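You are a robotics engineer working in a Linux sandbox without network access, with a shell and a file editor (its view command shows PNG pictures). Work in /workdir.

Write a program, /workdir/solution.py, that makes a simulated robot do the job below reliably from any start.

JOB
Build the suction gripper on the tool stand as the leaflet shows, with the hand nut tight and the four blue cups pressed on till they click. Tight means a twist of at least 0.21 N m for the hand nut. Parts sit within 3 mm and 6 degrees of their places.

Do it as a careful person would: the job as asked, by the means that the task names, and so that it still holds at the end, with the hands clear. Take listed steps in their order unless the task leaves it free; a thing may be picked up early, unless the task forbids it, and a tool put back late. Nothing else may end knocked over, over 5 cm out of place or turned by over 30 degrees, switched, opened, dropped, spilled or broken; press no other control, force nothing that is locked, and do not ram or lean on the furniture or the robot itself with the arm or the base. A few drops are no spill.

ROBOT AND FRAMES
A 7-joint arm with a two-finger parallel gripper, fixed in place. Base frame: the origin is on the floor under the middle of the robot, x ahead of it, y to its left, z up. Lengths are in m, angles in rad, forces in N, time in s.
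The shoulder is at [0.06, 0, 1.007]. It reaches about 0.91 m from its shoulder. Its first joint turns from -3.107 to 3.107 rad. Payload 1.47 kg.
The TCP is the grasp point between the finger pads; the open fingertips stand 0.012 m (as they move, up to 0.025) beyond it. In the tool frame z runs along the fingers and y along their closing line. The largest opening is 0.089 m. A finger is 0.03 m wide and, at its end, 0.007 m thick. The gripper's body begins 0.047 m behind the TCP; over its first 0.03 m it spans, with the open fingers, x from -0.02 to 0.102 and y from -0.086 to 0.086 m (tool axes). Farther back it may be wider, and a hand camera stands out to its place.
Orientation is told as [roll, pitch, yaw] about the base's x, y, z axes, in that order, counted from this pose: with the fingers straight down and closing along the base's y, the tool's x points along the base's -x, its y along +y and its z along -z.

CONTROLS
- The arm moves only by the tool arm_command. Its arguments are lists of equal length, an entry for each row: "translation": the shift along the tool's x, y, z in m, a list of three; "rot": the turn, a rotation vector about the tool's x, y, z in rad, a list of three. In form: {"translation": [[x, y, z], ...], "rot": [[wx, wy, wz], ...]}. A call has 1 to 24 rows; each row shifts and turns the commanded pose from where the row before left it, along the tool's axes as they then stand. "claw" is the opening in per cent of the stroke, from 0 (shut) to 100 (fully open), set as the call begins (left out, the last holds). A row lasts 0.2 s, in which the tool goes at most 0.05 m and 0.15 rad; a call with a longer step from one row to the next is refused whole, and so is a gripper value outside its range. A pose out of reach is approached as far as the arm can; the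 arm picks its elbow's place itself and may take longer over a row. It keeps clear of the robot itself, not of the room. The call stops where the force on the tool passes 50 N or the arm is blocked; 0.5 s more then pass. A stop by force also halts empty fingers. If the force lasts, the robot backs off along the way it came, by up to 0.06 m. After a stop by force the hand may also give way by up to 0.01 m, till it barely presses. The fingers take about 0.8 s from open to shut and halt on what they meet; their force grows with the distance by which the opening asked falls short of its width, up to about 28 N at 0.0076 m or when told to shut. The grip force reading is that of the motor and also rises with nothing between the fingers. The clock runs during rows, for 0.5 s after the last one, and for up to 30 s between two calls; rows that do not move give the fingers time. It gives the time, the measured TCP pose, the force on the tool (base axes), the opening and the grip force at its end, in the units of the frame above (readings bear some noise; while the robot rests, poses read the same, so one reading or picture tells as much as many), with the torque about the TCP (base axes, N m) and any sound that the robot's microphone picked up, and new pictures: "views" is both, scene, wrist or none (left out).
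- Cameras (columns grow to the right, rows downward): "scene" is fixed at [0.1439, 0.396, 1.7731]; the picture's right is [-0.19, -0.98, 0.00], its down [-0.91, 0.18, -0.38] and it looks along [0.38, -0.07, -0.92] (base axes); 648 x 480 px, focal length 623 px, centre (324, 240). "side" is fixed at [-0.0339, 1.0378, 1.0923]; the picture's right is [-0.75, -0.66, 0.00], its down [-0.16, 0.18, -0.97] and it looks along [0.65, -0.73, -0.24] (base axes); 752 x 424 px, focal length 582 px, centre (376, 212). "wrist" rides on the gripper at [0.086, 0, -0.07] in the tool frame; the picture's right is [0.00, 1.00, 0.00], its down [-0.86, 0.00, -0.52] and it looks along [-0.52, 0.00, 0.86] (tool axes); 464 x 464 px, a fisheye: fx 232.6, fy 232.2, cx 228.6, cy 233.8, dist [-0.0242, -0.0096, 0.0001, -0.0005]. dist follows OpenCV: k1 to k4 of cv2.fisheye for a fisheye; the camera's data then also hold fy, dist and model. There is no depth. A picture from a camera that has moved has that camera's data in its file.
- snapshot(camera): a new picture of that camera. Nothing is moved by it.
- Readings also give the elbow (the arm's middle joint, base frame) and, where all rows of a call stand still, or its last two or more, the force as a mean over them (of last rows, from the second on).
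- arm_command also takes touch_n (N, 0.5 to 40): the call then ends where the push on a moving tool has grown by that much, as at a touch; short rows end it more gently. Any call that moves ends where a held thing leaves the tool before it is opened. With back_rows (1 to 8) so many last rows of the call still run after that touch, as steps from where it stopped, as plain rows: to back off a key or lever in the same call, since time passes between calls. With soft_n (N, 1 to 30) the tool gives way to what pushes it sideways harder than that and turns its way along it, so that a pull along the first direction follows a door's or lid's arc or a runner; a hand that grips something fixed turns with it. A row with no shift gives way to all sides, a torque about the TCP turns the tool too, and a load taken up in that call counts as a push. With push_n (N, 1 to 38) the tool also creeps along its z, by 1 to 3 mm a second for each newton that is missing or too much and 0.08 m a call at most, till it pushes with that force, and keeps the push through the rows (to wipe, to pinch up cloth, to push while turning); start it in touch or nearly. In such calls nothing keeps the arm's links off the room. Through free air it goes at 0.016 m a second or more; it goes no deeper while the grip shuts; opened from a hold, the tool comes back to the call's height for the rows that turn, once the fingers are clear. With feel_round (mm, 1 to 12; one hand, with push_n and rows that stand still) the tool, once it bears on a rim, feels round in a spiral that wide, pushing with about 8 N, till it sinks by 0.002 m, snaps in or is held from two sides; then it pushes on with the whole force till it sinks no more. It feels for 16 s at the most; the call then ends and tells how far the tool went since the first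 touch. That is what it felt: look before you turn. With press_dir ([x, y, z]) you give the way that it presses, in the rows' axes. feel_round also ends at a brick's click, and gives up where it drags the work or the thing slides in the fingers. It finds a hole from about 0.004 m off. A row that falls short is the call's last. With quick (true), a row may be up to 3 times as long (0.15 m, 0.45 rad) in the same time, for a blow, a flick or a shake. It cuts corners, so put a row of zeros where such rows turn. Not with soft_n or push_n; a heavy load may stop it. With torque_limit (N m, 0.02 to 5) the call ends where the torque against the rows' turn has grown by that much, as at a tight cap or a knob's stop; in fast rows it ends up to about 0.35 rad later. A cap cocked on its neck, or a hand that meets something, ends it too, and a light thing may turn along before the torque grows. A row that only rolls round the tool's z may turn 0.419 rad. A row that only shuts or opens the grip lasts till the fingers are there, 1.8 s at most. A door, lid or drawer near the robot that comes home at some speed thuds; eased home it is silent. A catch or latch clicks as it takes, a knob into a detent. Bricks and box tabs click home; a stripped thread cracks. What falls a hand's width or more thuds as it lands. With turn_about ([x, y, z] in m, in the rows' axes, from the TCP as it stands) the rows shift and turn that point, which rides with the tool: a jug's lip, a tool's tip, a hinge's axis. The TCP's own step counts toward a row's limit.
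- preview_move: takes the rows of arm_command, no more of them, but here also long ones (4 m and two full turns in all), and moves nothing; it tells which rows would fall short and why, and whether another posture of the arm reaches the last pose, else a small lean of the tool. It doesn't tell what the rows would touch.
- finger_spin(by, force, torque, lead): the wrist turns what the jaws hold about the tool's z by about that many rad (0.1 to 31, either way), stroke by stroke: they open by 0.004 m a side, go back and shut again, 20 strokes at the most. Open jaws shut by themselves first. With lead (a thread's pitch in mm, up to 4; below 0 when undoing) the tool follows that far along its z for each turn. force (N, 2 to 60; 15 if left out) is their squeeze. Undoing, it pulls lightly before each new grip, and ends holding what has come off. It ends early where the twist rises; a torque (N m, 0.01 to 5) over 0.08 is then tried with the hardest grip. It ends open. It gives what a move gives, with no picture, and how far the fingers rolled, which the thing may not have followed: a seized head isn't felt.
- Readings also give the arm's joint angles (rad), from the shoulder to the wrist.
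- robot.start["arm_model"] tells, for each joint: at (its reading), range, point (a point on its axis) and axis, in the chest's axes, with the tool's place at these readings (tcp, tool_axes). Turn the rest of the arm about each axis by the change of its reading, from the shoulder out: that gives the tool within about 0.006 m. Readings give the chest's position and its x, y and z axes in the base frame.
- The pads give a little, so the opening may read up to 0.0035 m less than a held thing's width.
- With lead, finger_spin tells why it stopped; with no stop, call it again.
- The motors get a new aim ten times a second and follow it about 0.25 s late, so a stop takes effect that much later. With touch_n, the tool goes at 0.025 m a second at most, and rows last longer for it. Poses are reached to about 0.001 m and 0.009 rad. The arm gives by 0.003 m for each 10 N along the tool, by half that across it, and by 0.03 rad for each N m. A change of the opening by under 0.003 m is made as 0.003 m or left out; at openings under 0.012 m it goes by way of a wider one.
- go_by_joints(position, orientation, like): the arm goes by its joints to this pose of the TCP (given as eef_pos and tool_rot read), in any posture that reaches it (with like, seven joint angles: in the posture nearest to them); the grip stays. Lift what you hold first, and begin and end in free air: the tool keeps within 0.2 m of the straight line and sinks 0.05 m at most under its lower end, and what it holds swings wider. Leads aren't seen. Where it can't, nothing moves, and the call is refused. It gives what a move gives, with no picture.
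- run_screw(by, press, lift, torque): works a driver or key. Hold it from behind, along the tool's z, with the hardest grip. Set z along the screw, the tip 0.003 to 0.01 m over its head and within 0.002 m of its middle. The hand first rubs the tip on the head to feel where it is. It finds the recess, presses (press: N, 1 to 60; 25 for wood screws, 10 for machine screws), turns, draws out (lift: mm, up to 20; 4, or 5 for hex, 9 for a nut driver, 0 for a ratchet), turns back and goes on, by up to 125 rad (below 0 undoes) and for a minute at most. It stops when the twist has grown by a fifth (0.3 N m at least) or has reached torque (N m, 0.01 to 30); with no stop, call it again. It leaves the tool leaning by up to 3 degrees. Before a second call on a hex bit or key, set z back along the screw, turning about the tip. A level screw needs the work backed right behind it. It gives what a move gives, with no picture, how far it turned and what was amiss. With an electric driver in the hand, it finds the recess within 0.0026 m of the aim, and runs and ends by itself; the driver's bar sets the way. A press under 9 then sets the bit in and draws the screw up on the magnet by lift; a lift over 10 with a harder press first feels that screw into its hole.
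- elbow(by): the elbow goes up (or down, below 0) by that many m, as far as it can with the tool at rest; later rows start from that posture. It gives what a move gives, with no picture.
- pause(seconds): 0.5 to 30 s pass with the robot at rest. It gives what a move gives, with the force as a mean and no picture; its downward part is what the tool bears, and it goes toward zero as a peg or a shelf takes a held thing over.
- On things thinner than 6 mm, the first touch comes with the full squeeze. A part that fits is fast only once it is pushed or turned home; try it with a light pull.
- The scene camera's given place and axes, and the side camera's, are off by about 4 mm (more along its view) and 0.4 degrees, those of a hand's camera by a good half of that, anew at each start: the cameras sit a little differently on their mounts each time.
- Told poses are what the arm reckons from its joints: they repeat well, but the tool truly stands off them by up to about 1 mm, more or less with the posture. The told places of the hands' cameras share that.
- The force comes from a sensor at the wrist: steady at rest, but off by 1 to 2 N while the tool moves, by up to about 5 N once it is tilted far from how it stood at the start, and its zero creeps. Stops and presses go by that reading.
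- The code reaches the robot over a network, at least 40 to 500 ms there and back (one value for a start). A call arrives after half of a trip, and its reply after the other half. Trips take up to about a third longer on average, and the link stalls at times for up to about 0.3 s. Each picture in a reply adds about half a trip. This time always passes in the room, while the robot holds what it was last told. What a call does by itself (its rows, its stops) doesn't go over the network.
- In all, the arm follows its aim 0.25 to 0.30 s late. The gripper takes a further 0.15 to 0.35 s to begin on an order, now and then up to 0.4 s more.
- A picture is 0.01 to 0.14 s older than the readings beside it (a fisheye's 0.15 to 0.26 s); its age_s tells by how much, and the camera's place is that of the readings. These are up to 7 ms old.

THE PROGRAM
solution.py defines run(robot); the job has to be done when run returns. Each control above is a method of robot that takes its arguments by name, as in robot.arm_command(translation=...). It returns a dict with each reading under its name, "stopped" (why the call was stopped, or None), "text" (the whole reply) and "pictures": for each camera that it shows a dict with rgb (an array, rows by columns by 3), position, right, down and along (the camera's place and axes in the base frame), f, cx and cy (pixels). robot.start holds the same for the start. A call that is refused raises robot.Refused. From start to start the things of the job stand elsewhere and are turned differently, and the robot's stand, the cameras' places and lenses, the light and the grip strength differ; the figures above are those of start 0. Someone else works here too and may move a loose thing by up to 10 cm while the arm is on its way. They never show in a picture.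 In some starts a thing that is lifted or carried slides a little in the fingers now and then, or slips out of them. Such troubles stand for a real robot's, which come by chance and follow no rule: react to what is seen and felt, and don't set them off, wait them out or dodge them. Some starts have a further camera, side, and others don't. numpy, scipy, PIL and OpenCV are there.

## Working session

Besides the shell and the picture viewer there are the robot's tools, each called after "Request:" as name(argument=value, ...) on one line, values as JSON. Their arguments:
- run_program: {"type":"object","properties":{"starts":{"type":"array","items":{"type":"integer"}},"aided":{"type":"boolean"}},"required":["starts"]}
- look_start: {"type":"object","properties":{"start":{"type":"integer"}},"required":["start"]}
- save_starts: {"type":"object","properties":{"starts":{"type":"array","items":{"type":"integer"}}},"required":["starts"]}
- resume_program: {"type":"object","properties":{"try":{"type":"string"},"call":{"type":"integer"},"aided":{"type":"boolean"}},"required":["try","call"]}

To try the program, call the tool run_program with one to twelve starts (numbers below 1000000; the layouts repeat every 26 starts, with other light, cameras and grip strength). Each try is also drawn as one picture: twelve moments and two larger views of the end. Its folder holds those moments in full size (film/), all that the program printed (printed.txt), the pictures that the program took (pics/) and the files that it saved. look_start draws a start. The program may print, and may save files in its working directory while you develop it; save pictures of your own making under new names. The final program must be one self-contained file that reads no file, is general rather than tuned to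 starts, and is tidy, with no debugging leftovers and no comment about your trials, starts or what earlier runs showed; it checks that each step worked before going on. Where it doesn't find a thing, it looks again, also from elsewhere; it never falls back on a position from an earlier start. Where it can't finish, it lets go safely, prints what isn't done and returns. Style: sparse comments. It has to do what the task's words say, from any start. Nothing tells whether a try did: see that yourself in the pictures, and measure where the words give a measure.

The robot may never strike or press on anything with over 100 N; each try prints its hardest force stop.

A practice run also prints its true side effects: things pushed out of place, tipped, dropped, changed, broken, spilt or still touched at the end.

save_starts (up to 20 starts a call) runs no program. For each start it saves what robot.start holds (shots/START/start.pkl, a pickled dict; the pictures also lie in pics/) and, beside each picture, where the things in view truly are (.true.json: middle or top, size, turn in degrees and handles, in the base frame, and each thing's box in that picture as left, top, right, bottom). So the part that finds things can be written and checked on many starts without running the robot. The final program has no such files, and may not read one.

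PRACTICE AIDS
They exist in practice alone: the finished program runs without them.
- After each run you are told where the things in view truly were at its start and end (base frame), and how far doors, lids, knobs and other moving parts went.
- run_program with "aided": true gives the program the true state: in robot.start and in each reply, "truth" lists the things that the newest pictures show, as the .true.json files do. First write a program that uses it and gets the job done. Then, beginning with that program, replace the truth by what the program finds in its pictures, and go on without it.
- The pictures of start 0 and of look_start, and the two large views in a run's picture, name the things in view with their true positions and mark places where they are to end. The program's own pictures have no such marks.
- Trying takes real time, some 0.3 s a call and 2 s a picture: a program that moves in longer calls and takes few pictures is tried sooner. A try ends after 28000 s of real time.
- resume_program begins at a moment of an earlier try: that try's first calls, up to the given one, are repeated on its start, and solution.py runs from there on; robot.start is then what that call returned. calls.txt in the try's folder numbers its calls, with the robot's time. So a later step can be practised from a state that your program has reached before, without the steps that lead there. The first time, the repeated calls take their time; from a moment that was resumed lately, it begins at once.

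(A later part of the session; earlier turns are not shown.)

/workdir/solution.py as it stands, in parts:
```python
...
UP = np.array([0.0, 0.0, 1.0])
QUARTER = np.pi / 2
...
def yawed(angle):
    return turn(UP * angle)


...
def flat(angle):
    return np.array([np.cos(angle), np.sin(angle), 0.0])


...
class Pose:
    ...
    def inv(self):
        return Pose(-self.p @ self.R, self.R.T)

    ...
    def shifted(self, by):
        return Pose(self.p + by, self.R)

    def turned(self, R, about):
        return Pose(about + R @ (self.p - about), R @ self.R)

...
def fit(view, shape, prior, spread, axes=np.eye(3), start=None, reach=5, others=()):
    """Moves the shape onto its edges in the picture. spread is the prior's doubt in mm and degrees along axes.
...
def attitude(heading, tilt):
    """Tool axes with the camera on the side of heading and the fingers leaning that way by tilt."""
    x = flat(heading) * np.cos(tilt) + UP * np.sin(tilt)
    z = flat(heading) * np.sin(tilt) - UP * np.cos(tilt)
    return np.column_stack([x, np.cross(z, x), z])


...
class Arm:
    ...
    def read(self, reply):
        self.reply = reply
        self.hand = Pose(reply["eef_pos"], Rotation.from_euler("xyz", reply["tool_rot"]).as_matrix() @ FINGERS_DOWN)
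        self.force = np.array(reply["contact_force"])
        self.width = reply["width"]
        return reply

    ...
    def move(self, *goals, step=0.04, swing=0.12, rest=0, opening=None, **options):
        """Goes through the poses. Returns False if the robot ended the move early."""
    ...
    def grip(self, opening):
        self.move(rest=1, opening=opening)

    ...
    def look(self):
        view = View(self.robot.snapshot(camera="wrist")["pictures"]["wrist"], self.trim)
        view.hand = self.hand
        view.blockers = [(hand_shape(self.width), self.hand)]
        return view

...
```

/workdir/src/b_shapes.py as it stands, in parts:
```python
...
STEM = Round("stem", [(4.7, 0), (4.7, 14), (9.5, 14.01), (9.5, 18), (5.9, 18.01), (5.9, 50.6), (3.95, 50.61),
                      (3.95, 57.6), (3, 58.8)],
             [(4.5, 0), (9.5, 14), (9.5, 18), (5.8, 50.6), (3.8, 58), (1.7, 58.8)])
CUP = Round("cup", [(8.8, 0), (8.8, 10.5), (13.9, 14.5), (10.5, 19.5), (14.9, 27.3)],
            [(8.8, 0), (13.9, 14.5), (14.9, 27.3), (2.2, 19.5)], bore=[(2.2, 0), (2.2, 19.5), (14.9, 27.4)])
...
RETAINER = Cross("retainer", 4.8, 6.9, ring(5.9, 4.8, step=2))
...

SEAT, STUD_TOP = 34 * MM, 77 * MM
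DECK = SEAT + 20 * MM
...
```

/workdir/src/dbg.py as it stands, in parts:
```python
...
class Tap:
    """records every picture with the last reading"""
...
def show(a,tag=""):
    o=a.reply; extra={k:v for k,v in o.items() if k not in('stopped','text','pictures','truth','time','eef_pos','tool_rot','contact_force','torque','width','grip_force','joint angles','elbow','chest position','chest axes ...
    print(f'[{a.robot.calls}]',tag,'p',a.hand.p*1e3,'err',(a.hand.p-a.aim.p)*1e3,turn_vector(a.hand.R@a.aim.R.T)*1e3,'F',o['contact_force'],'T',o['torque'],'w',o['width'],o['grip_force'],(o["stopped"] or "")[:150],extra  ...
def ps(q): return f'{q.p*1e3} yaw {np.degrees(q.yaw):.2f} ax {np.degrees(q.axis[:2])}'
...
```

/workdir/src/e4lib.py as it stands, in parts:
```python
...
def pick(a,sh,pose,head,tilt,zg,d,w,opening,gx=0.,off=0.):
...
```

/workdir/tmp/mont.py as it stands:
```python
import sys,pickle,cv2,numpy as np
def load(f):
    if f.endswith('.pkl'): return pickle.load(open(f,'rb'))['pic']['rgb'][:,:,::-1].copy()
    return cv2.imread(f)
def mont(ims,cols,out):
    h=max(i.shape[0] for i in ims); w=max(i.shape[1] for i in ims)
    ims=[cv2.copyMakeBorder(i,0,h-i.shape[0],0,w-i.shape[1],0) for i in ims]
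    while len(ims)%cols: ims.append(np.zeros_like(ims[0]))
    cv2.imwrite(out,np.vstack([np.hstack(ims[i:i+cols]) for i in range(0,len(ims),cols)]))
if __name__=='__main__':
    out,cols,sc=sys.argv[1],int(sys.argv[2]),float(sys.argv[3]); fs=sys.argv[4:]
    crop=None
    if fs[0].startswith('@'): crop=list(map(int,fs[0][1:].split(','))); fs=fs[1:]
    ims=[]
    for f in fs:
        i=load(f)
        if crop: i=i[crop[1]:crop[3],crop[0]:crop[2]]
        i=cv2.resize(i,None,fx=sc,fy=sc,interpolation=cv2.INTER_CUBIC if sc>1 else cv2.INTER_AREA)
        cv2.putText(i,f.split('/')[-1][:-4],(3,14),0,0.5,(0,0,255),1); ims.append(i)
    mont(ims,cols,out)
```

```bash
cd /workdir; python3 -c "
import pickle
for f in ['002','014','017','026','031','034']:
    d=pickle.load(open(f'runs/007_start0/v{f}.pkl','rb'))
    print(f)
    for t in d['truth']:
        if 'cup' not in t['name'] and 'leaf' not in t['name']: print('  ',{k:v for k,v in t.items() if k not in ('box','handles')})
"; python3 tmp/mont.py tmp/a.png 3 1.0 runs/007_start0/v0{11,14,17,26,31,34}.pkl
```

```text
002
   {'name': 'cross manifold', 'centre': [0.59, 0.35, 0.785], 'size': [0.126, 0.126, 0.02], 'yaw': -3.0, 'tilt': 0, 'foot_top_z': [0.775, 0.795]}
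   {'name': 'cross retainer', 'centre': [0.69, 0.52, 0.758], 'size': [0.126, 0.126, 0.005], 'yaw': -90.0, 'tilt': 0, 'foot_top_z': [0.756, 0.761]}
   {'name': 'brass stem', 'centre': [0.541, 0.353, 0.809], 'size': [0.019, 0.019, 0.059], 'yaw': 158.0, 'tilt': 0, 'foot_top_z': [0.78, 0.839]}
   {'name': 'brass stem', 'centre': [0.639, 0.347, 0.809], 'size': [0.019, 0.019, 0.059], 'yaw': 12.0, 'tilt': 0, 'foot_top_z': [0.78, 0.839]}
   {'name': 'brass stem', 'centre': [0.588, 0.3, 0.809], 'size': [0.019, 0.019, 0.059], 'yaw': -47.0, 'tilt': 0, 'foot_top_z': [0.78, 0.839]}
   {'name': 'brass stem', 'centre': [0.592, 0.4, 0.809], 'size': [0.019, 0.019, 0.059], 'yaw': 131.0, 'tilt': 0, 'foot_top_z': [0.78, 0.839]}
   {'name': 'hand nut', 'centre': [0.569, 0.453, 0.749], 'size': [0.032, 0.032, 0.019], 'yaw': -63.0, 'tilt': 0, 'foot_top_z': [0.74, 0.759]}
014
   {'name': 'cross manifold', 'centre': [0.59, 0.35, 0.785], 'size': [0.126, 0.126, 0.02], 'yaw': -3.0, 'tilt': 0, 'foot_top_z': [0.775, 0.795]}
   {'name': 'cross retainer', 'centre': [0.59, 0.351, 0.802], 'size': [0.126, 0.126, 0.005], 'yaw': -93.0, 'tilt': 0, 'foot_top_z': [0.799, 0.804]}
   {'name': 'brass stem', 'centre': [0.541, 0.353, 0.809], 'size': [0.019, 0.019, 0.059], 'yaw': 158.0, 'tilt': 0, 'foot_top_z': [0.78, 0.839]}
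   {'name': 'brass stem', 'centre': [0.639, 0.347, 0.81], 'size': [0.019, 0.019, 0.059], 'yaw': 12.0, 'tilt': 0, 'foot_top_z': [0.78, 0.839]}
   {'name': 'brass stem', 'centre': [0.588, 0.3, 0.809], 'size': [0.019, 0.019, 0.059], 'yaw': -47.0, 'tilt': 0, 'foot_top_z': [0.78, 0.839]}
   {'name': 'brass stem', 'centre': [0.592, 0.4, 0.81], 'size': [0.019, 0.019, 0.059], 'yaw': 131.0, 'tilt': 0, 'foot_top_z': [0.78, 0.839]}
   {'name': 'hand nut', 'centre': [0.569, 0.453, 0.749], 'size': [0.032, 0.032, 0.019], 'yaw': -63.0, 'tilt': 0, 'foot_top_z': [0.74, 0.759]}
017
   {'name': 'cross manifold', 'centre': [0.59, 0.35, 0.785], 'size': [0.126, 0.126, 0.02], 'yaw': -3.0, 'tilt': 0, 'foot_top_z': [0.775, 0.795]}
   {'name': 'cross retainer', 'centre': [0.59, 0.351, 0.801], 'size': [0.126, 0.126, 0.005], 'yaw': -93.0, 'tilt': 0, 'foot_top_z': [0.799, 0.804]}
   {'name': 'brass stem', 'centre': [0.541, 0.353, 0.809], 'size': [0.019, 0.019, 0.059], 'yaw': 158.0, 'tilt': 0, 'foot_top_z': [0.78, 0.839]}
   {'name': 'brass stem', 'centre': [0.639, 0.347, 0.809], 'size': [0.019, 0.019, 0.059], 'yaw': 12.0, 'tilt': 0, 'foot_top_z': [0.78, 0.839]}
   {'name': 'brass stem', 'centre': [0.588, 0.3, 0.809], 'size': [0.019, 0.019, 0.059], 'yaw': -47.0, 'tilt': 0, 'foot_top_z': [0.78, 0.839]}
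   {'name': 'brass stem', 'centre': [0.592, 0.4, 0.809], 'size': [0.019, 0.019, 0.059], 'yaw': 131.0, 'tilt': 0, 'foot_top_z': [0.78, 0.839]}
   {'name': 'hand nut', 'centre': [0.569, 0.453, 0.749], 'size': [0.032, 0.032, 0.019], 'yaw': -63.0, 'tilt': 0, 'foot_top_z': [0.74, 0.759]}
026
   {'name': 'cross manifold', 'centre': [0.59, 0.35, 0.785], 'size': [0.126, 0.126, 0.02], 'yaw': -3.0, 'tilt': 0, 'foot_top_z': [0.775, 0.795]}
   {'name': 'cross retainer', 'centre': [0.59, 0.351, 0.801], 'size': [0.126, 0.126, 0.005], 'yaw': -93.0, 'tilt': 0, 'foot_top_z': [0.799, 0.804]}
   {'name': 'brass stem', 'centre': [0.541, 0.353, 0.809], 'size': [0.019, 0.019, 0.059], 'yaw': 158.0, 'tilt': 0, 'foot_top_z': [0.78, 0.839]}
   {'name': 'brass stem', 'centre': [0.639, 0.347, 0.809], 'size': [0.019, 0.019, 0.059], 'yaw': 12.0, 'tilt': 0, 'foot_top_z': [0.78, 0.839]}
   {'name': 'brass stem', 'centre': [0.588, 0.3, 0.809], 'size': [0.019, 0.019, 0.059], 'yaw': -47.0, 'tilt': 0, 'foot_top_z': [0.78, 0.839]}
   {'name': 'brass stem', 'centre': [0.592, 0.4, 0.809], 'size': [0.019, 0.019, 0.059], 'yaw': 131.0, 'tilt': 0, 'foot_top_z': [0.78, 0.839]}
   {'name': 'hand nut', 'centre': [0.591, 0.349, 0.857], 'size': [0.032, 0.032, 0.019], 'yaw': -104.0, 'tilt': 1, 'foot_top_z': [0.847, 0.867]}
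031
   {'name': 'cross manifold', 'centre': [0.59, 0.35, 0.785], 'size': [0.126, 0.126, 0.02], 'yaw': -3.0, 'tilt': 0, 'foot_top_z': [0.775, 0.795]}
   {'name': 'cross retainer', 'centre': [0.59, 0.351, 0.801], 'size': [0.126, 0.126, 0.005], 'yaw': -93.0, 'tilt': 0, 'foot_top_z': [0.799, 0.804]}
   {'name': 'brass stem', 'centre': [0.541, 0.353, 0.809], 'size': [0.019, 0.019, 0.059], 'yaw': 158.0, 'tilt': 0, 'foot_top_z': [0.78, 0.839]}
   {'name': 'brass stem', 'centre': [0.639, 0.347, 0.809], 'size': [0.019, 0.019, 0.059], 'yaw': 12.0, 'tilt': 0, 'foot_top_z': [0.78, 0.839]}
   {'name': 'brass stem', 'centre': [0.588, 0.3, 0.809], 'size': [0.019, 0.019, 0.059], 'yaw': -47.0, 'tilt': 0, 'foot_top_z': [0.78, 0.839]}
   {'name': 'brass stem', 'centre': [0.592, 0.4, 0.809], 'size': [0.019, 0.019, 0.059], 'yaw': 131.0, 'tilt': 0, 'foot_top_z': [0.78, 0.839]}
   {'name': 'hand nut', 'centre': [0.592, 0.353, 0.827], 'size': [0.032, 0.032, 0.019], 'yaw': -104.0, 'tilt': 3, 'foot_top_z': [0.817, 0.838]}
034
   {'name': 'cross manifold', 'centre': [0.59, 0.35, 0.785], 'size': [0.126, 0.126, 0.02], 'yaw': -3.0, 'tilt': 0, 'foot_top_z': [0.775, 0.795]}
   {'name': 'cross retainer', 'centre': [0.59, 0.351, 0.801], 'size': [0.126, 0.126, 0.005], 'yaw': -93.0, 'tilt': 0, 'foot_top_z': [0.799, 0.804]}
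   {'name': 'brass stem', 'centre': [0.541, 0.353, 0.809], 'size': [0.019, 0.019, 0.059], 'yaw': 158.0, 'tilt': 0, 'foot_top_z': [0.78, 0.839]}
   {'name': 'brass stem', 'centre': [0.639, 0.347, 0.809], 'size': [0.019, 0.019, 0.059], 'yaw': 12.0, 'tilt': 0, 'foot_top_z': [0.78, 0.839]}
   {'name': 'brass stem', 'centre': [0.588, 0.3, 0.809], 'size': [0.019, 0.019, 0.059], 'yaw': -47.0, 'tilt': 0, 'foot_top_z': [0.78, 0.839]}
   {'name': 'brass stem', 'centre': [0.592, 0.4, 0.809], 'size': [0.019, 0.019, 0.059], 'yaw': 131.0, 'tilt': 0, 'foot_top_z': [0.78, 0.839]}
   {'name': 'hand nut', 'centre': [0.59, 0.35, 0.822], 'size': [0.032, 0.032, 0.019], 'yaw': -97.0, 'tilt': 0, 'foot_top_z': [0.813, 0.832]}
```

View /workdir/tmp/a.png

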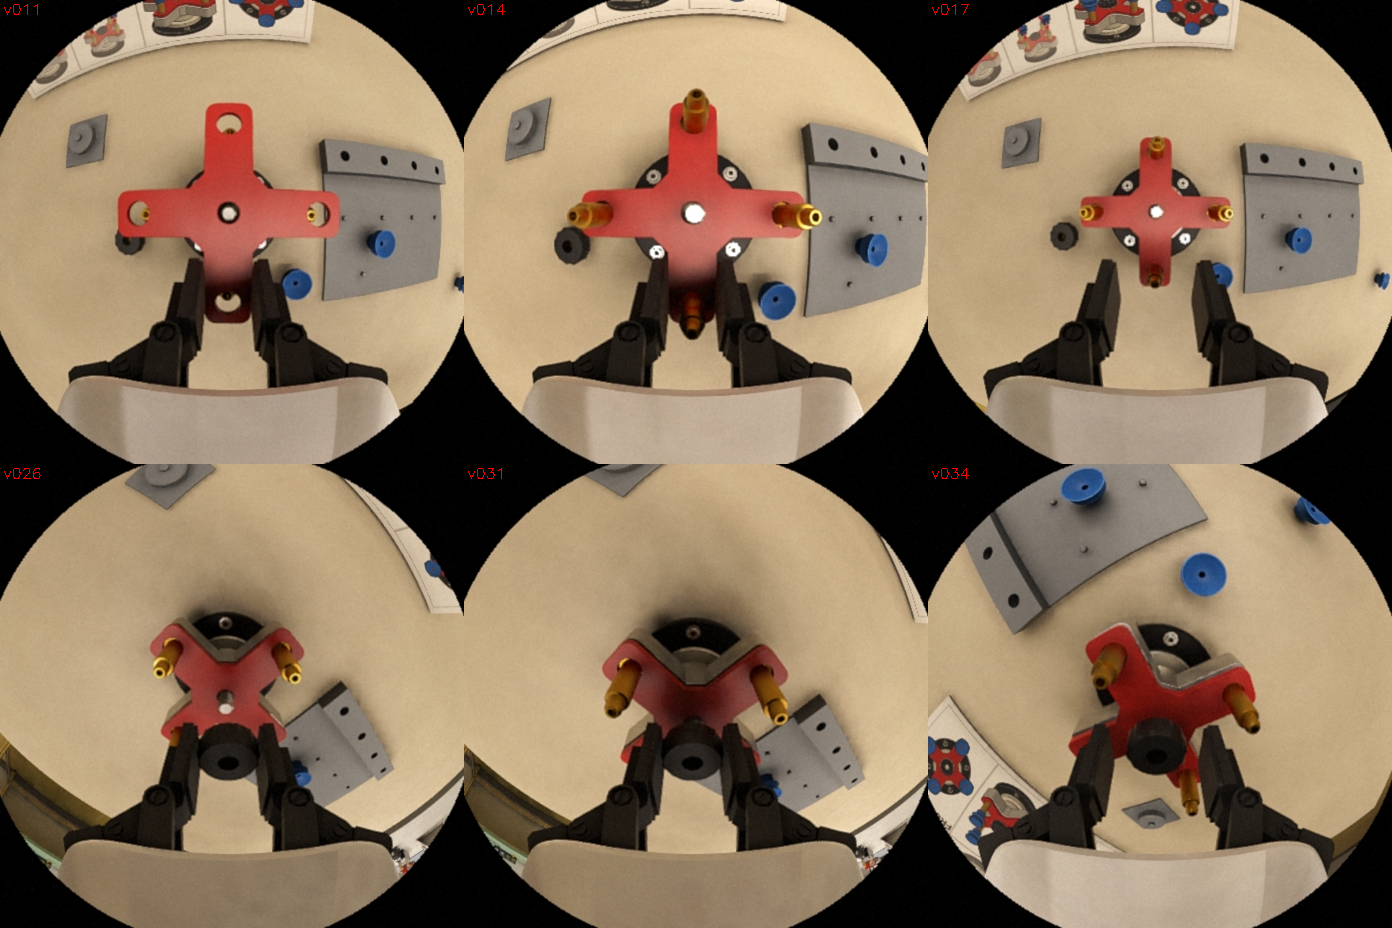

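```bash
cd /workdir; cat > src/e6.py <<'E'
def run(robot):
    a=Arm(Tap(robot)); a.trim=np.array([-1.08e-3,-.62e-3,.66e-3,-.89e-3,2.54e-3,1.34e-3,-1.09,-.39])
    for i in range(6):
        r=a.robot.finger_spin(by=15.0,force=15,torque=0.3,lead=1.5)
        a.read(r); a.aim=a.hand; show(a,'spin'); print(r['text'][-600:]); print([k for k in r])
        o=a.robot.snapshot(camera='wrist'); print([t for t in o['truth'] if 'nut' in t['name']])
        if r['stopped'] or r['fingers rolled']<14: break
E
cat src/[a-d]_*.py src/dbg.py src/e4lib.py src/e6.py > solution.py
```

```text
(no output)
```

Request:
resume_program(try="007_start0", call=142, aided=true)

```text
start 0: the program ran to its end; ended at 358 s after 6 calls; force stops 0; side effects: none; picture: runs/008_start0/film.png
truly, at the start (base frame, m): cross manifold middle [0.507, 0.601, 0.75], turned 15.0 degrees; cross retainer middle [0.69, 0.52, 0.758], turned -90.0 degrees; brass stem middle [0.67, 0.344, 0.769], turned 136.0 degrees; brass stem middle [0.743, 0.258, 0.769], turned -3.0 degrees; brass stem middle [0.454, 0.302, 0.769], turned -47.0 degrees; brass stem middle [0.7, 0.27, 0.769], turned 123.0 degrees; suction cup middle [0.52, 0.288, 0.754], turned 115.0 degrees; suction cup middle [0.399, 0.265, 0.754], turned -6.0 degrees; suction cup middle [0.555, 0.188, 0.759], turned -150.0 degrees; suction cup middle [0.471, -0.041, 0.754], turned -88.0 degrees; hand nut middle [0.569, 0.453, 0.749], turned -63.0 degrees
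truly, at the end (base frame, m): cross manifold middle [0.59, 0.35, 0.785], turned -3.0 degrees; cross retainer middle [0.59, 0.351, 0.801], turned -93.0 degrees; brass stem middle [0.541, 0.353, 0.809], turned 158.0 degrees; brass stem middle [0.639, 0.347, 0.809], turned 12.0 degrees; brass stem middle [0.588, 0.3, 0.809], turned -47.0 degrees; brass stem middle [0.592, 0.4, 0.809], turned 131.0 degrees; suction cup middle [0.52, 0.288, 0.754], turned 115.0 degrees; suction cup middle [0.399, 0.265, 0.754], turned -6.0 degrees; suction cup middle [0.555, 0.188, 0.759], turned -150.0 degrees; suction cup middle [0.471, -0.041, 0.754], turned -88.0 degrees; hand nut middle [0.59, 0.35, 0.813], turned -129.0 degrees; leaflet middle [0.904, 0.449, 0.873], turned -88.0 degrees
0], [0.0, 0.0, 1.0]]
fingers rolled: 14.992
strokes: 6
['stopped', 'text', 'time', 'eef_pos', 'tool_rot', 'contact_force', 'mean force', 'torque', 'width', 'grip_force', 'joint angles', 'elbow', 'chest position', 'chest axes', 'fingers rolled', 'strokes', 'truth', 'pictures']
[{'name': 'hand nut', 'centre': [0.59, 0.35, 0.819], 'size': [0.032, 0.032, 0.019], 'yaw': 115.0, 'tilt': 0, 'foot_top_z': [0.809, 0.828]}]
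[3] spin p [590.9 350.2 834.4] err [0. 0. 0.] [0. 0. 0.] F [-0.1, 0.4, -0.2] T [-0.07, 0.0, 0.01] w 0.0477 0.1  {'mean force': [-0.72, 0.43, -0.74], 'fingers rolled': 14.992, 'strokes': 6}
time: 317.6
eef_pos: [0.5909, 0.3502, 0.8344]
tool_rot: [0.067, -0.007, 2.461]
contact_force: [-0.1, 0.4, -0.2]
mean force: [-0.72, 0.43, -0.74]
torque: [-0.07, 0.0, 0.01]
width: 0.0477
grip_force: 0.1
joint angles: [0.623, 0.756, -0.051, 1.323, 0.024, 1.129, 1.253]
elbow: [0.256, 0.1368, 1.184]
chest position: [0.0001, 0.0001, 1.007]
chest axes: [[1.0, 0.0, 0.0], [0.0, 1.0, 0.0], [0.0, 0.0, 1.0]]
fingers rolled: 14.992
strokes: 6
['stopped', 'text', 'time', 'eef_pos', 'tool_rot', 'contact_force', 'mean force', 'torque', 'width', 'grip_force', 'joint angles', 'elbow', 'chest position', 'chest axes', 'fingers rolled', 'strokes', 'truth', 'pictures']
[{'name': 'hand nut', 'centre': [0.59, 0.35, 0.815], 'size': [0.032, 0.032, 0.019], 'yaw': -26.0, 'tilt': 0, 'foot_top_z': [0.806, 0.825]}]
[5] spin p [590.5 350.4 831.4] err [0. 0. 0.] [0. 0. 0.] F [-0.2, 0.2, -0.4] T [-0.04, -0.03, 0.0] w 0.0477 0.1 the twist at the wrist rose to the torque asked for {'mean force': [-0.2, 0.38, -0.42], 'fingers rolled': 7.173, 'strokes': 5}
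time: 357.6
eef_pos: [0.5905, 0.3504, 0.8314]
tool_rot: [0.061, 0.035, 1.696]
contact_force: [-0.2, 0.2, -0.4]
mean force: [-0.2, 0.38, -0.42]
torque: [-0.04, -0.03, 0.0]
width: 0.0477
grip_force: 0.1
joint angles: [0.71, 0.771, -0.185, 1.314, 0.136, 1.138, 1.957]
elbow: [0.2489, 0.1499, 1.1812]
chest position: [0.0001, 0.0001, 1.007]
chest axes: [[1.0, 0.0, 0.0], [0.0, 1.0, 0.0], [0.0, 0.0, 1.0]]
fingers rolled: 7.173
strokes: 5
stopped: the twist at the wrist rose to the torque asked for
['stopped', 'text', 'time', 'eef_pos', 'tool_rot', 'contact_force', 'mean force', 'torque', 'width', 'grip_force', 'joint angles', 'elbow', 'chest position', 'chest axes', 'fingers rolled', 'strokes', 'truth', 'pictures']
[{'name': 'hand nut', 'centre': [0.59, 0.35, 0.813], 'size': [0.032, 0.032, 0.019], 'yaw': -129.0, 'tilt': 0, 'foot_top_z': [0.804, 0.823]}]
```

```bash
cd /workdir; cat runs/008_start0/calls.txt | tail -3; cat > src/e7.py <<'E'
def nut(a):
    o=a.robot.snapshot(camera='wrist'); return [(t['centre'],t['yaw'],t['foot_top_z']) for t in o['truth'] if 'nut' in t['name'] or 'manif' in t['name']]
def run(robot):
    a=Arm(Tap(robot)); a.trim=np.array([-1.08e-3,-.62e-3,.66e-3,-.89e-3,2.54e-3,1.34e-3,-1.09,-.39])
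    h=np.arctan2(a.hand.R[1,0],a.hand.R[0,0]); print(h)
    a.move(Pose([.5895,.350,.832],attitude(1.2,0)),rest=2); show(a,'set')
    a.grip(0); a.move(rest=3); show(a,'grip'); print(nut(a))
    for i in range(14):
        a.move(a.aim.turned(yawed(-.03),a.aim.p),rest=3); show(a,'turn')
        if i%3==2: print(nut(a))
    a.grip(.048); show(a,'open'); print(nut(a))
    a.grip(0); a.move(rest=3); show(a,'grip')
    for i in range(8):
        a.move(a.aim.turned(yawed(.02),a.aim.p),rest=3); show(a,'undo')
    print(nut(a))
E
cat src/[a-d]_*.py src/dbg.py src/e4lib.py src/e7.py > solution.py
```

```text
146 317.7 s snapshot
147 357.6 s finger_spin
148 357.7 s snapshot
```

Request:
resume_program(try="008_start0", call=148, aided=true)

```text
start 0: the program ran to its end; ended at 405 s after 36 calls; force stops 0; side effects: grip nut is still touched; picture: runs/009_start0/film.png
truly, at the start (base frame, m): cross manifold middle [0.507, 0.601, 0.75], turned 15.0 degrees; cross retainer middle [0.69, 0.52, 0.758], turned -90.0 degrees; brass stem middle [0.67, 0.344, 0.769], turned 136.0 degrees; brass stem middle [0.743, 0.258, 0.769], turned -3.0 degrees; brass stem middle [0.454, 0.302, 0.769], turned -47.0 degrees; brass stem middle [0.7, 0.27, 0.769], turned 123.0 degrees; suction cup middle [0.52, 0.288, 0.754], turned 115.0 degrees; suction cup middle [0.399, 0.265, 0.754], turned -6.0 degrees; suction cup middle [0.555, 0.188, 0.759], turned -150.0 degrees; suction cup middle [0.471, -0.041, 0.754], turned -88.0 degrees; hand nut middle [0.569, 0.453, 0.749], turned -63.0 degrees
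truly, at the end (base frame, m): cross manifold middle [0.59, 0.35, 0.785], turned -3.0 degrees; cross retainer middle [0.59, 0.351, 0.801], turned -93.0 degrees; brass stem middle [0.541, 0.353, 0.809], turned 157.0 degrees; brass stem middle [0.639, 0.347, 0.809], turned 12.0 degrees; brass stem middle [0.587, 0.3, 0.809], turned -47.0 degrees; brass stem middle [0.592, 0.4, 0.809], turned 130.0 degrees; suction cup middle [0.52, 0.288, 0.754], turned 115.0 degrees; suction cup middle [0.399, 0.265, 0.754], turned -6.0 degrees; suction cup middle [0.555, 0.188, 0.759], turned -150.0 degrees; suction cup middle [0.471, -0.041, 0.754], turned -88.0 degrees; hand nut middle [0.59, 0.35, 0.813], turned -142.0 degrees; leaflet middle [0.904, 0.449, 0.873], turned -88.0 degrees
36] w 0.0307 27.6  {'mean force': [-3.72, 0.56, 0.21]}
[20] turn p [590.  350.7 831.2] err [ 0.5  0.7 -0.8] [2.32 8.64 9.58] F [-5.0, -0.3, 0.9] T [-0.24, 0.0, 0.31] w 0.0307 27.8  {'mean force': [-4.0, 0.28, 0.01]}
[([0.59, 0.35, 0.785], -3.0, [0.775, 0.795]), ([0.59, 0.35, 0.813], -146.0, [0.804, 0.823])]
[22] turn p [590.  350.7 831.2] err [ 0.5  0.7 -0.8] [ 3.33  6.47 13.59] F [-2.3, 1.5, -0.4] T [0.0, 0.26, 0.33] w 0.0307 27.7  {'mean force': [-3.59, 0.46, 0.04]}
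[23] turn p [590.1 350.7 831.1] err [ 0.6  0.7 -0.9] [ 1.4   8.49 13.58] F [-4.7, 0.3, 0.3] T [0.08, -0.08, 0.35] w 0.0307 28.3  {'mean force': [-4.06, 0.62, 0.07]}
[24] open p [590.2 350.7 831.3] err [ 0.7  0.7 -0.7] [ 1.41  8.49 12.58] F [-0.3, 0.4, -0.3] T [-0.06, -0.03, -0.01] w 0.048 0.1  {'mean force': [-0.95, 0.8, -0.52]}
[([0.59, 0.35, 0.785], -3.0, [0.775, 0.795]), ([0.59, 0.35, 0.813], -149.0, [0.804, 0.823])]
[27] grip p [590.  350.7 831. ] err [ 0.5  0.7 -1. ] [ 1.41  8.49 12.58] F [-0.8, -0.6, 1.1] T [-0.11, 0.15, -0.13] w 0.0307 28.2  {'mean force': [-0.27, 0.38, 0.34]}
[28] undo p [590.  350.7 831. ] err [ 0.5  0.7 -1. ] [ 0.62  6.37 -2.42] F [-4.2, -0.4, 1.0] T [0.15, -0.07, -0.09] w 0.0307 27.9  {'mean force': [-2.46, 0.22, 0.66]}
[29] undo p [590.  350.7 831. ] err [ 0.5  0.7 -1. ] [ -1.65   8.44 -12.42] F [-3.7, 0.1, -0.1] T [-0.09, 0.19, -0.32] w 0.0307 28.2  {'mean force': [-3.32, 0.91, -0.13]}
[30] undo p [590.  350.7 831. ] err [ 0.5  0.7 -1. ] [ 3.35  3.71 -9.41] F [-4.4, -0.3, -0.3] T [0.15, -0.01, -0.32] w 0.0307 28.0  {'mean force': [-3.07, 1.17, -0.33]}
[31] undo p [590.  350.7 831. ] err [ 0.5  0.7 -1. ] [ 0.26  6.4  -8.42] F [-4.3, -0.6, -0.3] T [0.16, 0.03, -0.36] w 0.0307 28.4  {'mean force': [-3.5, 0.87, -0.25]}
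[32] undo p [590.  350.8 831. ] err [ 0.5  0.8 -1. ] [ 0.63  8.58 -5.42] F [-2.7, 1.4, -0.4] T [-0.27, 0.09, -0.24] w 0.0307 28.2  {'mean force': [-4.04, 0.92, -0.41]}
[33] undo p [590.  350.8 831. ] err [ 0.5  0.8 -1. ] [  1.26   7.96 -10.42] F [-3.6, 0.9, -0.4] T [-0.22, 0.16, -0.27] w 0.0307 27.7  {'mean force': [-3.76, 1.14, -0.34]}
[34] undo p [590.  350.8 831. ] err [ 0.5  0.8 -1. ] [ 1.46  5.18 -7.41] F [-1.7, 2.4, -0.1] T [0.11, 0.19, -0.2] w 0.0307 27.8  {'mean force': [-3.31, 1.3, -0.11]}
[35] undo p [590.  350.8 831. ] err [ 0.5  0.8 -1. ] [ 0.11  8.6  -4.42] F [-3.9, 1.4, -0.3] T [-0.29, 0.0, -0.1] w 0.0307 28.3  {'mean force': [-3.9, 0.73, -0.31]}
[([0.59, 0.35, 0.785], -3.0, [0.775, 0.795]), ([0.59, 0.35, 0.813], -142.0, [0.804, 0.823])]
```

```bash
cd /workdir; cut -c1-260 runs/009_start0/printed.txt
```

```text
-1.4445926535897933
[2] set p [590.4 350.6 831.2] err [ 0.9  0.6 -0.8] [ 1.66  1.5  -4.41] F [-0.3, 0.1, -0.3] T [0.0, -0.03, -0.01] w 0.0477 0.1  {'mean force': [-0.26, 0.1, -0.29]}
[4] grip p [589.7 350.8 831.4] err [ 0.2  0.8 -0.6] [ 1.82  4.66 -4.41] F [-3.2, 2.1, -0.5] T [-0.09, -0.34, 0.06] w 0.0313 28.1  {'mean force': [-3.03, 0.81, 0.54]}
[([0.59, 0.35, 0.785], -3.0, [0.775, 0.795]), ([0.59, 0.35, 0.813], -129.0, [0.804, 0.823])]
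[6] turn p [589.8 350.8 831.4] err [ 0.3  0.8 -0.6] [0.87 7.23 4.59] F [-5.1, 0.5, 0.4] T [-0.1, -0.36, 0.17] w 0.0313 27.6  {'mean force': [-4.07, 0.64, 0.5]}
[7] turn p [589.8 350.8 831.3] err [ 0.3  0.8 -0.7] [0.18 7.61 4.58] F [-3.1, 1.5, -0.2] T [-0.07, -0.08, 0.15] w 0.0313 28.0  {'mean force': [-4.4, 0.34, 0.24]}
[8] turn p [589.8 350.7 831.3] err [ 0.3  0.7 -0.7] [3.11 6.27 1.59] F [-5.3, -1.0, 1.6] T [0.09, 0.18, 0.26] w 0.0313 27.7  {'mean force': [-3.5, 0.33, 0.2]}
[([0.59, 0.35, 0.785], -3.0, [0.775, 0.795]), ([0.59, 0.35, 0.813], -133.0, [0.804, 0.823])]
[10] turn p [589.8 350.7 831.3] err [ 0.3  0.7 -0.7] [ 1.07  8.48 12.58] F [-5.0, -0.3, 0.1] T [-0.01, -0.27, 0.18] w 0.0313 28.3  {'mean force': [-4.04, 0.05, 0.1]}
[11] turn p [589.8 350.7 831.3] err [ 0.3  0.7 -0.7] [0.86 7.57 5.58] F [-4.9, 0.0, 0.3] T [0.03, -0.11, 0.28] w 0.0313 27.7  {'mean force': [-3.49, 0.35, 0.16]}
[12] turn p [589.9 350.7 831.3] err [ 0.4  0.7 -0.7] [1.94 7.02 6.59] F [-4.7, -0.6, 1.4] T [-0.07, 0.18, 0.26] w 0.0313 27.7  {'mean force': [-3.36, 0.41, 0.29]}
[([0.59, 0.35, 0.785], -3.0, [0.775, 0.795]), ([0.59, 0.35, 0.813], -138.0, [0.804, 0.823])]
[14] turn p [589.9 350.7 831.3] err [ 0.4  0.7 -0.7] [0.46 8.05 8.58] F [-3.6, 1.2, -0.2] T [-0.21, 0.05, 0.31] w 0.0307 28.4  {'mean force': [-4.29, 0.37, 0.24]}
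[15] turn p [589.8 350.6 831.3] err [ 0.3  0.6 -0.7] [5.64 4.61 6.6 ] F [-4.8, 0.1, 1.2] T [-0.11, 0.07, 0.22] w 0.0307 27.5  {'mean force': [-3.8, 0.97, 0.17]}
[16] turn p [589.9 350.6 831.2] err [ 0.4  0.6 -0.8] [3.15 7.62 7.58] F [-5.2, -0.2, 1.2] T [-0.17, 0.01, 0.29] w 0.0307 28.0  {'mean force': [-4.34, 0.61, 0.19]}
[([0.59, 0.35, 0.785], -3.0, [0.775, 0.795]), ([0.59, 0.35, 0.813], -142.0, [0.804, 0.823])]
[18] turn p [589.9 350.6 831.2] err [ 0.4  0.6 -0.8] [4.32 5.5  9.59] F [-2.5, 1.7, -0.3] T [0.04, 0.18, 0.39] w 0.0307 28.2  {'mean force': [-3.53, 0.66, 0.21]}
[19] turn p [589.9 350.6 831.2] err [ 0.4  0.6 -0.8] [ 2.94  6.66 12.59] F [-3.8, 0.4, 0.3] T [0.12, 0.17, 0.36] w 0.0307 27.6  {'mean force': [-3.72, 0.56, 0.21]}
[20] turn p [590.  350.7 831.2] err [ 0.5  0.7 -0.8] [2.32 8.64 9.58] F [-5.0, -0.3, 0.9] T [-0.24, 0.0, 0.31] w 0.0307 27.8  {'mean force': [-4.0, 0.28, 0.01]}
[([0.59, 0.35, 0.785], -3.0, [0.775, 0.795]), ([0.59, 0.35, 0.813], -146.0, [0.804, 0.823])]
[22] turn p [590.  350.7 831.2] err [ 0.5  0.7 -0.8] [ 3.33  6.47 13.59] F [-2.3, 1.5, -0.4] T [0.0, 0.26, 0.33] w 0.0307 27.7  {'mean force': [-3.59, 0.46, 0.04]}
[23] turn p [590.1 350.7 831.1] err [ 0.6  0.7 -0.9] [ 1.4   8.49 13.58] F [-4.7, 0.3, 0.3] T [0.08, -0.08, 0.35] w 0.0307 28.3  {'mean force': [-4.06, 0.62, 0.07]}
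[24] open p [590.2 350.7 831.3] err [ 0.7  0.7 -0.7] [ 1.41  8.49 12.58] F [-0.3, 0.4, -0.3] T [-0.06, -0.03, -0.01] w 0.048 0.1  {'mean force': [-0.95, 0.8, -0.52]}
[([0.59, 0.35, 0.785], -3.0, [0.775, 0.795]), ([0.59, 0.35, 0.813], -149.0, [0.804, 0.823])]
[27] grip p [590.  350.7 831. ] err [ 0.5  0.7 -1. ] [ 1.41  8.49 12.58] F [-0.8, -0.6, 1.1] T [-0.11, 0.15, -0.13] w 0.0307 28.2  {'mean force': [-0.27, 0.38, 0.34]}
[28] undo p [590.  350.7 831. ] err [ 0.5  0.7 -1. ] [ 0.62  6.37 -2.42] F [-4.2, -0.4, 1.0] T [0.15, -0.07, -0.09] w 0.0307 27.9  {'mean force': [-2.46, 0.22, 0.66]}
[29] undo p [590.  350.7 831. ] err [ 0.5  0.7 -1. ] [ -1.65   8.44 -12.42] F [-3.7, 0.1, -0.1] T [-0.09, 0.19, -0.32] w 0.0307 28.2  {'mean force': [-3.32, 0.91, -0.13]}
[30] undo p [590.  350.7 831. ] err [ 0.5  0.7 -1. ] [ 3.35  3.71 -9.41] F [-4.4, -0.3, -0.3] T [0.15, -0.01, -0.32] w 0.0307 28.0  {'mean force': [-3.07, 1.17, -0.33]}
[31] undo p [590.  350.7 831. ] err [ 0.5  0.7 -1. ] [ 0.26  6.4  -8.42] F [-4.3, -0.6, -0.3] T [0.16, 0.03, -0.36] w 0.0307 28.4  {'mean force': [-3.5, 0.87, -0.25]}
[32] undo p [590.  350.8 831. ] err [ 0.5  0.8 -1. ] [ 0.63  8.58 -5.42] F [-2.7, 1.4, -0.4] T [-0.27, 0.09, -0.24] w 0.0307 28.2  {'mean force': [-4.04, 0.92, -0.41]}
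[33] undo p [590.  350.8 831. ] err [ 0.5  0.8 -1. ] [  1.26   7.96 -10.42] F [-3.6, 0.9, -0.4] T [-0.22, 0.16, -0.27] w 0.0307 27.7  {'mean force': [-3.76, 1.14, -0.34]}
[34] undo p [590.  350.8 831. ] err [ 0.5  0.8 -1. ] [ 1.46  5.18 -7.41] F [-1.7, 2.4, -0.1] T [0.11, 0.19, -0.2] w 0.0307 27.8  {'mean force': [-3.31, 1.3, -0.11]}
[35] undo p [590.  350.8 831. ] err [ 0.5  0.8 -1. ] [ 0.11  8.6  -4.42] F [-3.9, 1.4, -0.3] T [-0.29, 0.0, -0.1] w 0.0307 28.3  {'mean force': [-3.9, 0.73, -0.31]}
[([0.59, 0.35, 0.785], -3.0, [0.775, 0.795]), ([0.59, 0.35, 0.813], -142.0, [0.804, 0.823])]
```

```bash
cd /workdir; tail -2 runs/009_start0/calls.txt; cat > src/e7.py <<'E'
def nut(a):
    o=a.robot.snapshot(camera='wrist'); return [(t['centre'],t['yaw'],t['foot_top_z']) for t in o['truth'] if 'nut' in t['name'] or 'manif' in t['name']]
def run(robot):
    a=Arm(Tap(robot)); a.trim=np.array([-1.08e-3,-.62e-3,.66e-3,-.89e-3,2.54e-3,1.34e-3,-1.09,-.39])
    a.move(Pose([.5895,.350,.832],attitude(1.2,0)),rest=2); show(a,'set')
    a.grip(0); a.move(rest=3); show(a,'grip'); print(nut(a))
    for i in range(24):
        a.move(a.aim.turned(yawed(-.08),a.aim.p),rest=2); T=[a.reply['torque'][2]]; txt=a.reply['text']
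        for k in range(3): T.append(a.robot.pause(seconds=.5)['torque'][2])
        print(i,T,np.mean(T).round(3),a.width,{k:v for k,v in a.reply.items() if 'sound' in k or 'hear' in k},a.reply['stopped'])
        if i%3==2: print(nut(a))
    print(txt)
E
cat src/[a-d]_*.py src/dbg.py src/e4lib.py src/e7.py > solution.py
```

```text
183 405.2 s arm_command
184 405.3 s snapshot
```

Request:
resume_program(try="008_start0", call=148, aided=true)

```text
start 0: the program ran to its end; ended at 481 s after 109 calls; force stops 0; side effects: grip nut is still touched; picture: runs/010_start0/film.png
truly, at the start (base frame, m): cross manifold middle [0.507, 0.601, 0.75], turned 15.0 degrees; cross retainer middle [0.69, 0.52, 0.758], turned -90.0 degrees; brass stem middle [0.67, 0.344, 0.769], turned 136.0 degrees; brass stem middle [0.743, 0.258, 0.769], turned -3.0 degrees; brass stem middle [0.454, 0.302, 0.769], turned -47.0 degrees; brass stem middle [0.7, 0.27, 0.769], turned 123.0 degrees; suction cup middle [0.52, 0.288, 0.754], turned 115.0 degrees; suction cup middle [0.399, 0.265, 0.754], turned -6.0 degrees; suction cup middle [0.555, 0.188, 0.759], turned -150.0 degrees; suction cup middle [0.471, -0.041, 0.754], turned -88.0 degrees; hand nut middle [0.569, 0.453, 0.749], turned -63.0 degrees
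truly, at the end (base frame, m): cross manifold middle [0.59, 0.35, 0.785], turned -3.0 degrees; cross retainer middle [0.59, 0.351, 0.801], turned -94.0 degrees; brass stem middle [0.541, 0.354, 0.809], turned 157.0 degrees; brass stem middle [0.639, 0.346, 0.809], turned 11.0 degrees; brass stem middle [0.587, 0.3, 0.809], turned -48.0 degrees; brass stem middle [0.593, 0.4, 0.809], turned 130.0 degrees; suction cup middle [0.52, 0.288, 0.754], turned 115.0 degrees; suction cup middle [0.399, 0.265, 0.754], turned -6.0 degrees; suction cup middle [0.555, 0.188, 0.759], turned -150.0 degrees; suction cup middle [0.471, -0.041, 0.754], turned -88.0 degrees; hand nut middle [0.59, 0.35, 0.813], turned -161.0 degrees; leaflet middle [0.904, 0.449, 0.873], turned -88.0 degrees
0.59]}
[([0.59, 0.35, 0.785], -3.0, [0.775, 0.795]), ([0.59, 0.35, 0.813], -129.0, [0.804, 0.823])]
0 [0.15, 0.15, 0.14, 0.0] 0.11 0.0313 {} None
1 [0.26, 0.15, 0.09, 0.07] 0.143 0.0313 {} None
2 [0.38, 0.21, 0.08, 0.12] 0.197 0.0313 {} None
[([0.59, 0.35, 0.785], -3.0, [0.775, 0.795]), ([0.59, 0.35, 0.813], -141.0, [0.804, 0.823])]
3 [0.34, 0.12, 0.01, 0.11] 0.145 0.0307 {} None
4 [0.41, 0.14, 0.04, -0.01] 0.145 0.0307 {} None
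5 [0.36, 0.39, 0.23, 0.04] 0.255 0.0307 {} None
[([0.59, 0.35, 0.785], -3.0, [0.775, 0.795]), ([0.59, 0.35, 0.813], -152.0, [0.804, 0.823])]
6 [0.47, 0.53, 0.09, -0.01] 0.27 0.0313 {} None
7 [0.55, 0.15, 0.16, 0.35] 0.302 0.0313 {} None
8 [0.35, 0.34, 0.15, 0.34] 0.295 0.0316 {} None
[([0.59, 0.35, 0.785], -3.0, [0.775, 0.795]), ([0.59, 0.35, 0.813], -159.0, [0.804, 0.823])]
9 [0.33, 0.06, 0.22, -0.03] 0.145 0.0319 {} None
10 [0.28, 0.12, -0.03, 0.12] 0.122 0.0319 {} None
11 [0.18, 0.04, -0.12, -0.03] 0.018 0.0316 {} None
[([0.59, 0.35, 0.785], -3.0, [0.775, 0.795]), ([0.59, 0.35, 0.813], -159.0, [0.804, 0.823])]
12 [0.05, -0.04, 0.02, -0.09] -0.015 0.0313 {} None
13 [0.24, 0.04, -0.02, 0.35] 0.152 0.0307 {} None
14 [0.27, 0.16, 0.32, 0.08] 0.208 0.0316 {} None
[([0.59, 0.35, 0.785], -3.0, [0.775, 0.795]), ([0.59, 0.35, 0.813], -159.0, [0.804, 0.823])]
15 [0.45, 0.32, 0.26, 0.26] 0.322 0.0316 {} None
16 [0.36, 0.13, -0.06, 0.06] 0.122 0.0319 {} None
17 [0.12, -0.04, 0.13, -0.16] 0.012 0.0319 {} None
[([0.59, 0.35, 0.785], -3.0, [0.775, 0.795]), ([0.59, 0.35, 0.813], -160.0, [0.804, 0.823])]
18 [0.09, -0.09, -0.16, 0.0] -0.04 0.0316 {} None
19 [0.28, -0.17, 0.12, -0.26] -0.008 0.0313 {} None
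20 [0.27, 0.15, 0.21, 0.18] 0.202 0.0313 {} None
[([0.59, 0.35, 0.785], -3.0, [0.775, 0.795]), ([0.59, 0.35, 0.813], -160.0, [0.804, 0.823])]
21 [0.37, 0.28, 0.16, 0.25] 0.265 0.0316 {} None
22 [0.33, 0.13, 0.16, 0.16] 0.195 0.0319 {} None
23 [0.25, 0.16, 0.06, 0.02] 0.123 0.0319 {} None
[([0.59, 0.35, 0.785], -3.0, [0.775, 0.795]), ([0.59, 0.35, 0.813], -161.0, [0.804, 0.823])]
time: 477.2
eef_pos: [0.5892, 0.3501, 0.832]
tool_rot: [-0.005, -0.005, 2.429]
contact_force: [1.9, 4.7, -0.6]
mean force: [1.32, 4.44, -0.36]
torque: [0.11, -0.23, 0.25]
width: 0.0319
grip_force: 28.1
joint angles: [0.618, 0.695, -0.047, 1.449, 0.045, 0.995, 1.269]
elbow: [0.2469, 0.1301, 1.1992]
joints allow a turn about the tool's z of: [2.094, -4.712]
chest position: [0.0002, 0.0002, 1.007]
chest axes: [[1.0, 0.0, -0.0001], [0.0, 1.0, -0.0001], [0.0001, 0.0001, 1.0]]
```

```bash
cd /workdir; cut -c1-260 runs/010_start0/printed.txt | head -24
```

```text
[2] set p [589.3 349.9 831.7] err [-0.2 -0.1 -0.3] [-0.04  5.38 -3.41] F [-0.3, 0.2, -0.4] T [-0.03, -0.03, -0.01] w 0.0477 0.1  {'mean force': [-0.26, 0.25, -0.39]}
[4] grip p [589.3 349.9 831.8] err [-0.2 -0.1 -0.2] [ 1.61  6.88 -2.41] F [-0.4, 1.0, -0.2] T [-0.07, -0.39, 0.04] w 0.0313 27.7  {'mean force': [-0.23, 0.25, 0.59]}
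[([0.59, 0.35, 0.785], -3.0, [0.775, 0.795]), ([0.59, 0.35, 0.813], -129.0, [0.804, 0.823])]
0 [0.15, 0.15, 0.14, 0.0] 0.11 0.0313 {} None
1 [0.26, 0.15, 0.09, 0.07] 0.143 0.0313 {} None
2 [0.38, 0.21, 0.08, 0.12] 0.197 0.0313 {} None
[([0.59, 0.35, 0.785], -3.0, [0.775, 0.795]), ([0.59, 0.35, 0.813], -141.0, [0.804, 0.823])]
3 [0.34, 0.12, 0.01, 0.11] 0.145 0.0307 {} None
4 [0.41, 0.14, 0.04, -0.01] 0.145 0.0307 {} None
5 [0.36, 0.39, 0.23, 0.04] 0.255 0.0307 {} None
[([0.59, 0.35, 0.785], -3.0, [0.775, 0.795]), ([0.59, 0.35, 0.813], -152.0, [0.804, 0.823])]
6 [0.47, 0.53, 0.09, -0.01] 0.27 0.0313 {} None
7 [0.55, 0.15, 0.16, 0.35] 0.302 0.0313 {} None
8 [0.35, 0.34, 0.15, 0.34] 0.295 0.0316 {} None
[([0.59, 0.35, 0.785], -3.0, [0.775, 0.795]), ([0.59, 0.35, 0.813], -159.0, [0.804, 0.823])]
9 [0.33, 0.06, 0.22, -0.03] 0.145 0.0319 {} None
10 [0.28, 0.12, -0.03, 0.12] 0.122 0.0319 {} None
11 [0.18, 0.04, -0.12, -0.03] 0.018 0.0316 {} None
[([0.59, 0.35, 0.785], -3.0, [0.775, 0.795]), ([0.59, 0.35, 0.813], -159.0, [0.804, 0.823])]
12 [0.05, -0.04, 0.02, -0.09] -0.015 0.0313 {} None
13 [0.24, 0.04, -0.02, 0.35] 0.152 0.0307 {} None
14 [0.27, 0.16, 0.32, 0.08] 0.208 0.0316 {} None
[([0.59, 0.35, 0.785], -3.0, [0.775, 0.795]), ([0.59, 0.35, 0.813], -159.0, [0.804, 0.823])]
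15 [0.45, 0.32, 0.26, 0.26] 0.322 0.0316 {} None
```

```bash
cd /workdir; sed -i 's/^SEAT, STUD_TOP = 34 \* MM/SEAT, STUD_TOP = 34.6 * MM/' src/b_shapes.py; cat > src/e8.py <<'E'
def tr(a,name='cup'):
    o=a.robot.snapshot(camera='wrist'); return [(t['centre'],t['tilt'],t['foot_top_z']) for t in o['truth'] if name in t['name'] and t['centre'][2]>.78]
def run(robot):
    a=Arm(Tap(robot)); a.trim=np.array([-1.08e-3,-.62e-3,.66e-3,-.89e-3,2.54e-3,1.34e-3,-1.09,-.39])
    a.move(Pose([.5895,.350,.92],attitude(1.2,0)),Pose([.5895,.350,.92],attitude(.5,0)),rest=2); show(a,'up')
    ret=Pose([.589,.350,.7987],yawed(-.053))
    for cup,k,bias,mode in (((.519,.288,.74),2,(0,0,0),'touch'),((.398,.265,.74),3,(0,.0015,0),'touch'),((.554,.188,.745),0,(0,.0025,0),'feel')):
        held=pick(a,CUP,Pose(cup),0.3,0,.008,0,.028,.044); print(tr(a))
        stem=Pose(ret(flat(k*QUARTER)*.05)*[1,1,0]+UP*.78)
        g=Pose(stem.p+UP*.059-attitude(.3,0)@held.p,attitude(.3,0))
        a.move(Pose([*g.p[:2],.92],g.R),g.shifted(UP*.025),rest=1)
        v=a.look(); m3,ok=fit(v,CUP,a.hand*held,[1,.7,1,1,3,1],axes=a.hand.R); held=a.hand.inv()*m3
        s2,ok2=fit(v,STEM,stem,[2,2,.3,.1,.1,.1],others=[(CUP,m3),(RETAINER,ret)]); print(ps(m3),round(ok,2),'|',ps(s2),round(ok2,2),ps(stem)); print(tr(a))
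        a.move(Pose(stem.p+UP*.063+bias-a.aim.R@held.p,a.aim.R),step=.01,rest=1); show(a,'al'); print(tr(a), ((a.hand*held).p-stem.p)*1e3)
        if mode=='touch':
            for push in (4,12,20):
                a.move(a.aim.shifted(-UP*.014),step=.002,touch_n=push); show(a,'touch'); print(a.reply['text'][-200:]); print(tr(a),((a.hand*held).p-stem.p)*1e3)
                if 'click' in a.reply['text']: break
        else:
            a.move(a.aim.shifted(-UP*.014),step=.002,touch_n=3); show(a,'touch')
            a.move(rest=3,push_n=20,feel_round=4); show(a,'feel'); print(a.reply['text'][-400:]); print(tr(a),((a.hand*held).p-stem.p)*1e3)
        a.grip(.044); show(a,'open'); a.move(a.aim.shifted(UP*.05),step=.02); print(tr(a))
E
cat src/[a-d]_*.py src/dbg.py src/e4lib.py src/e8.py > solution.py
```

```text
(no output)
```

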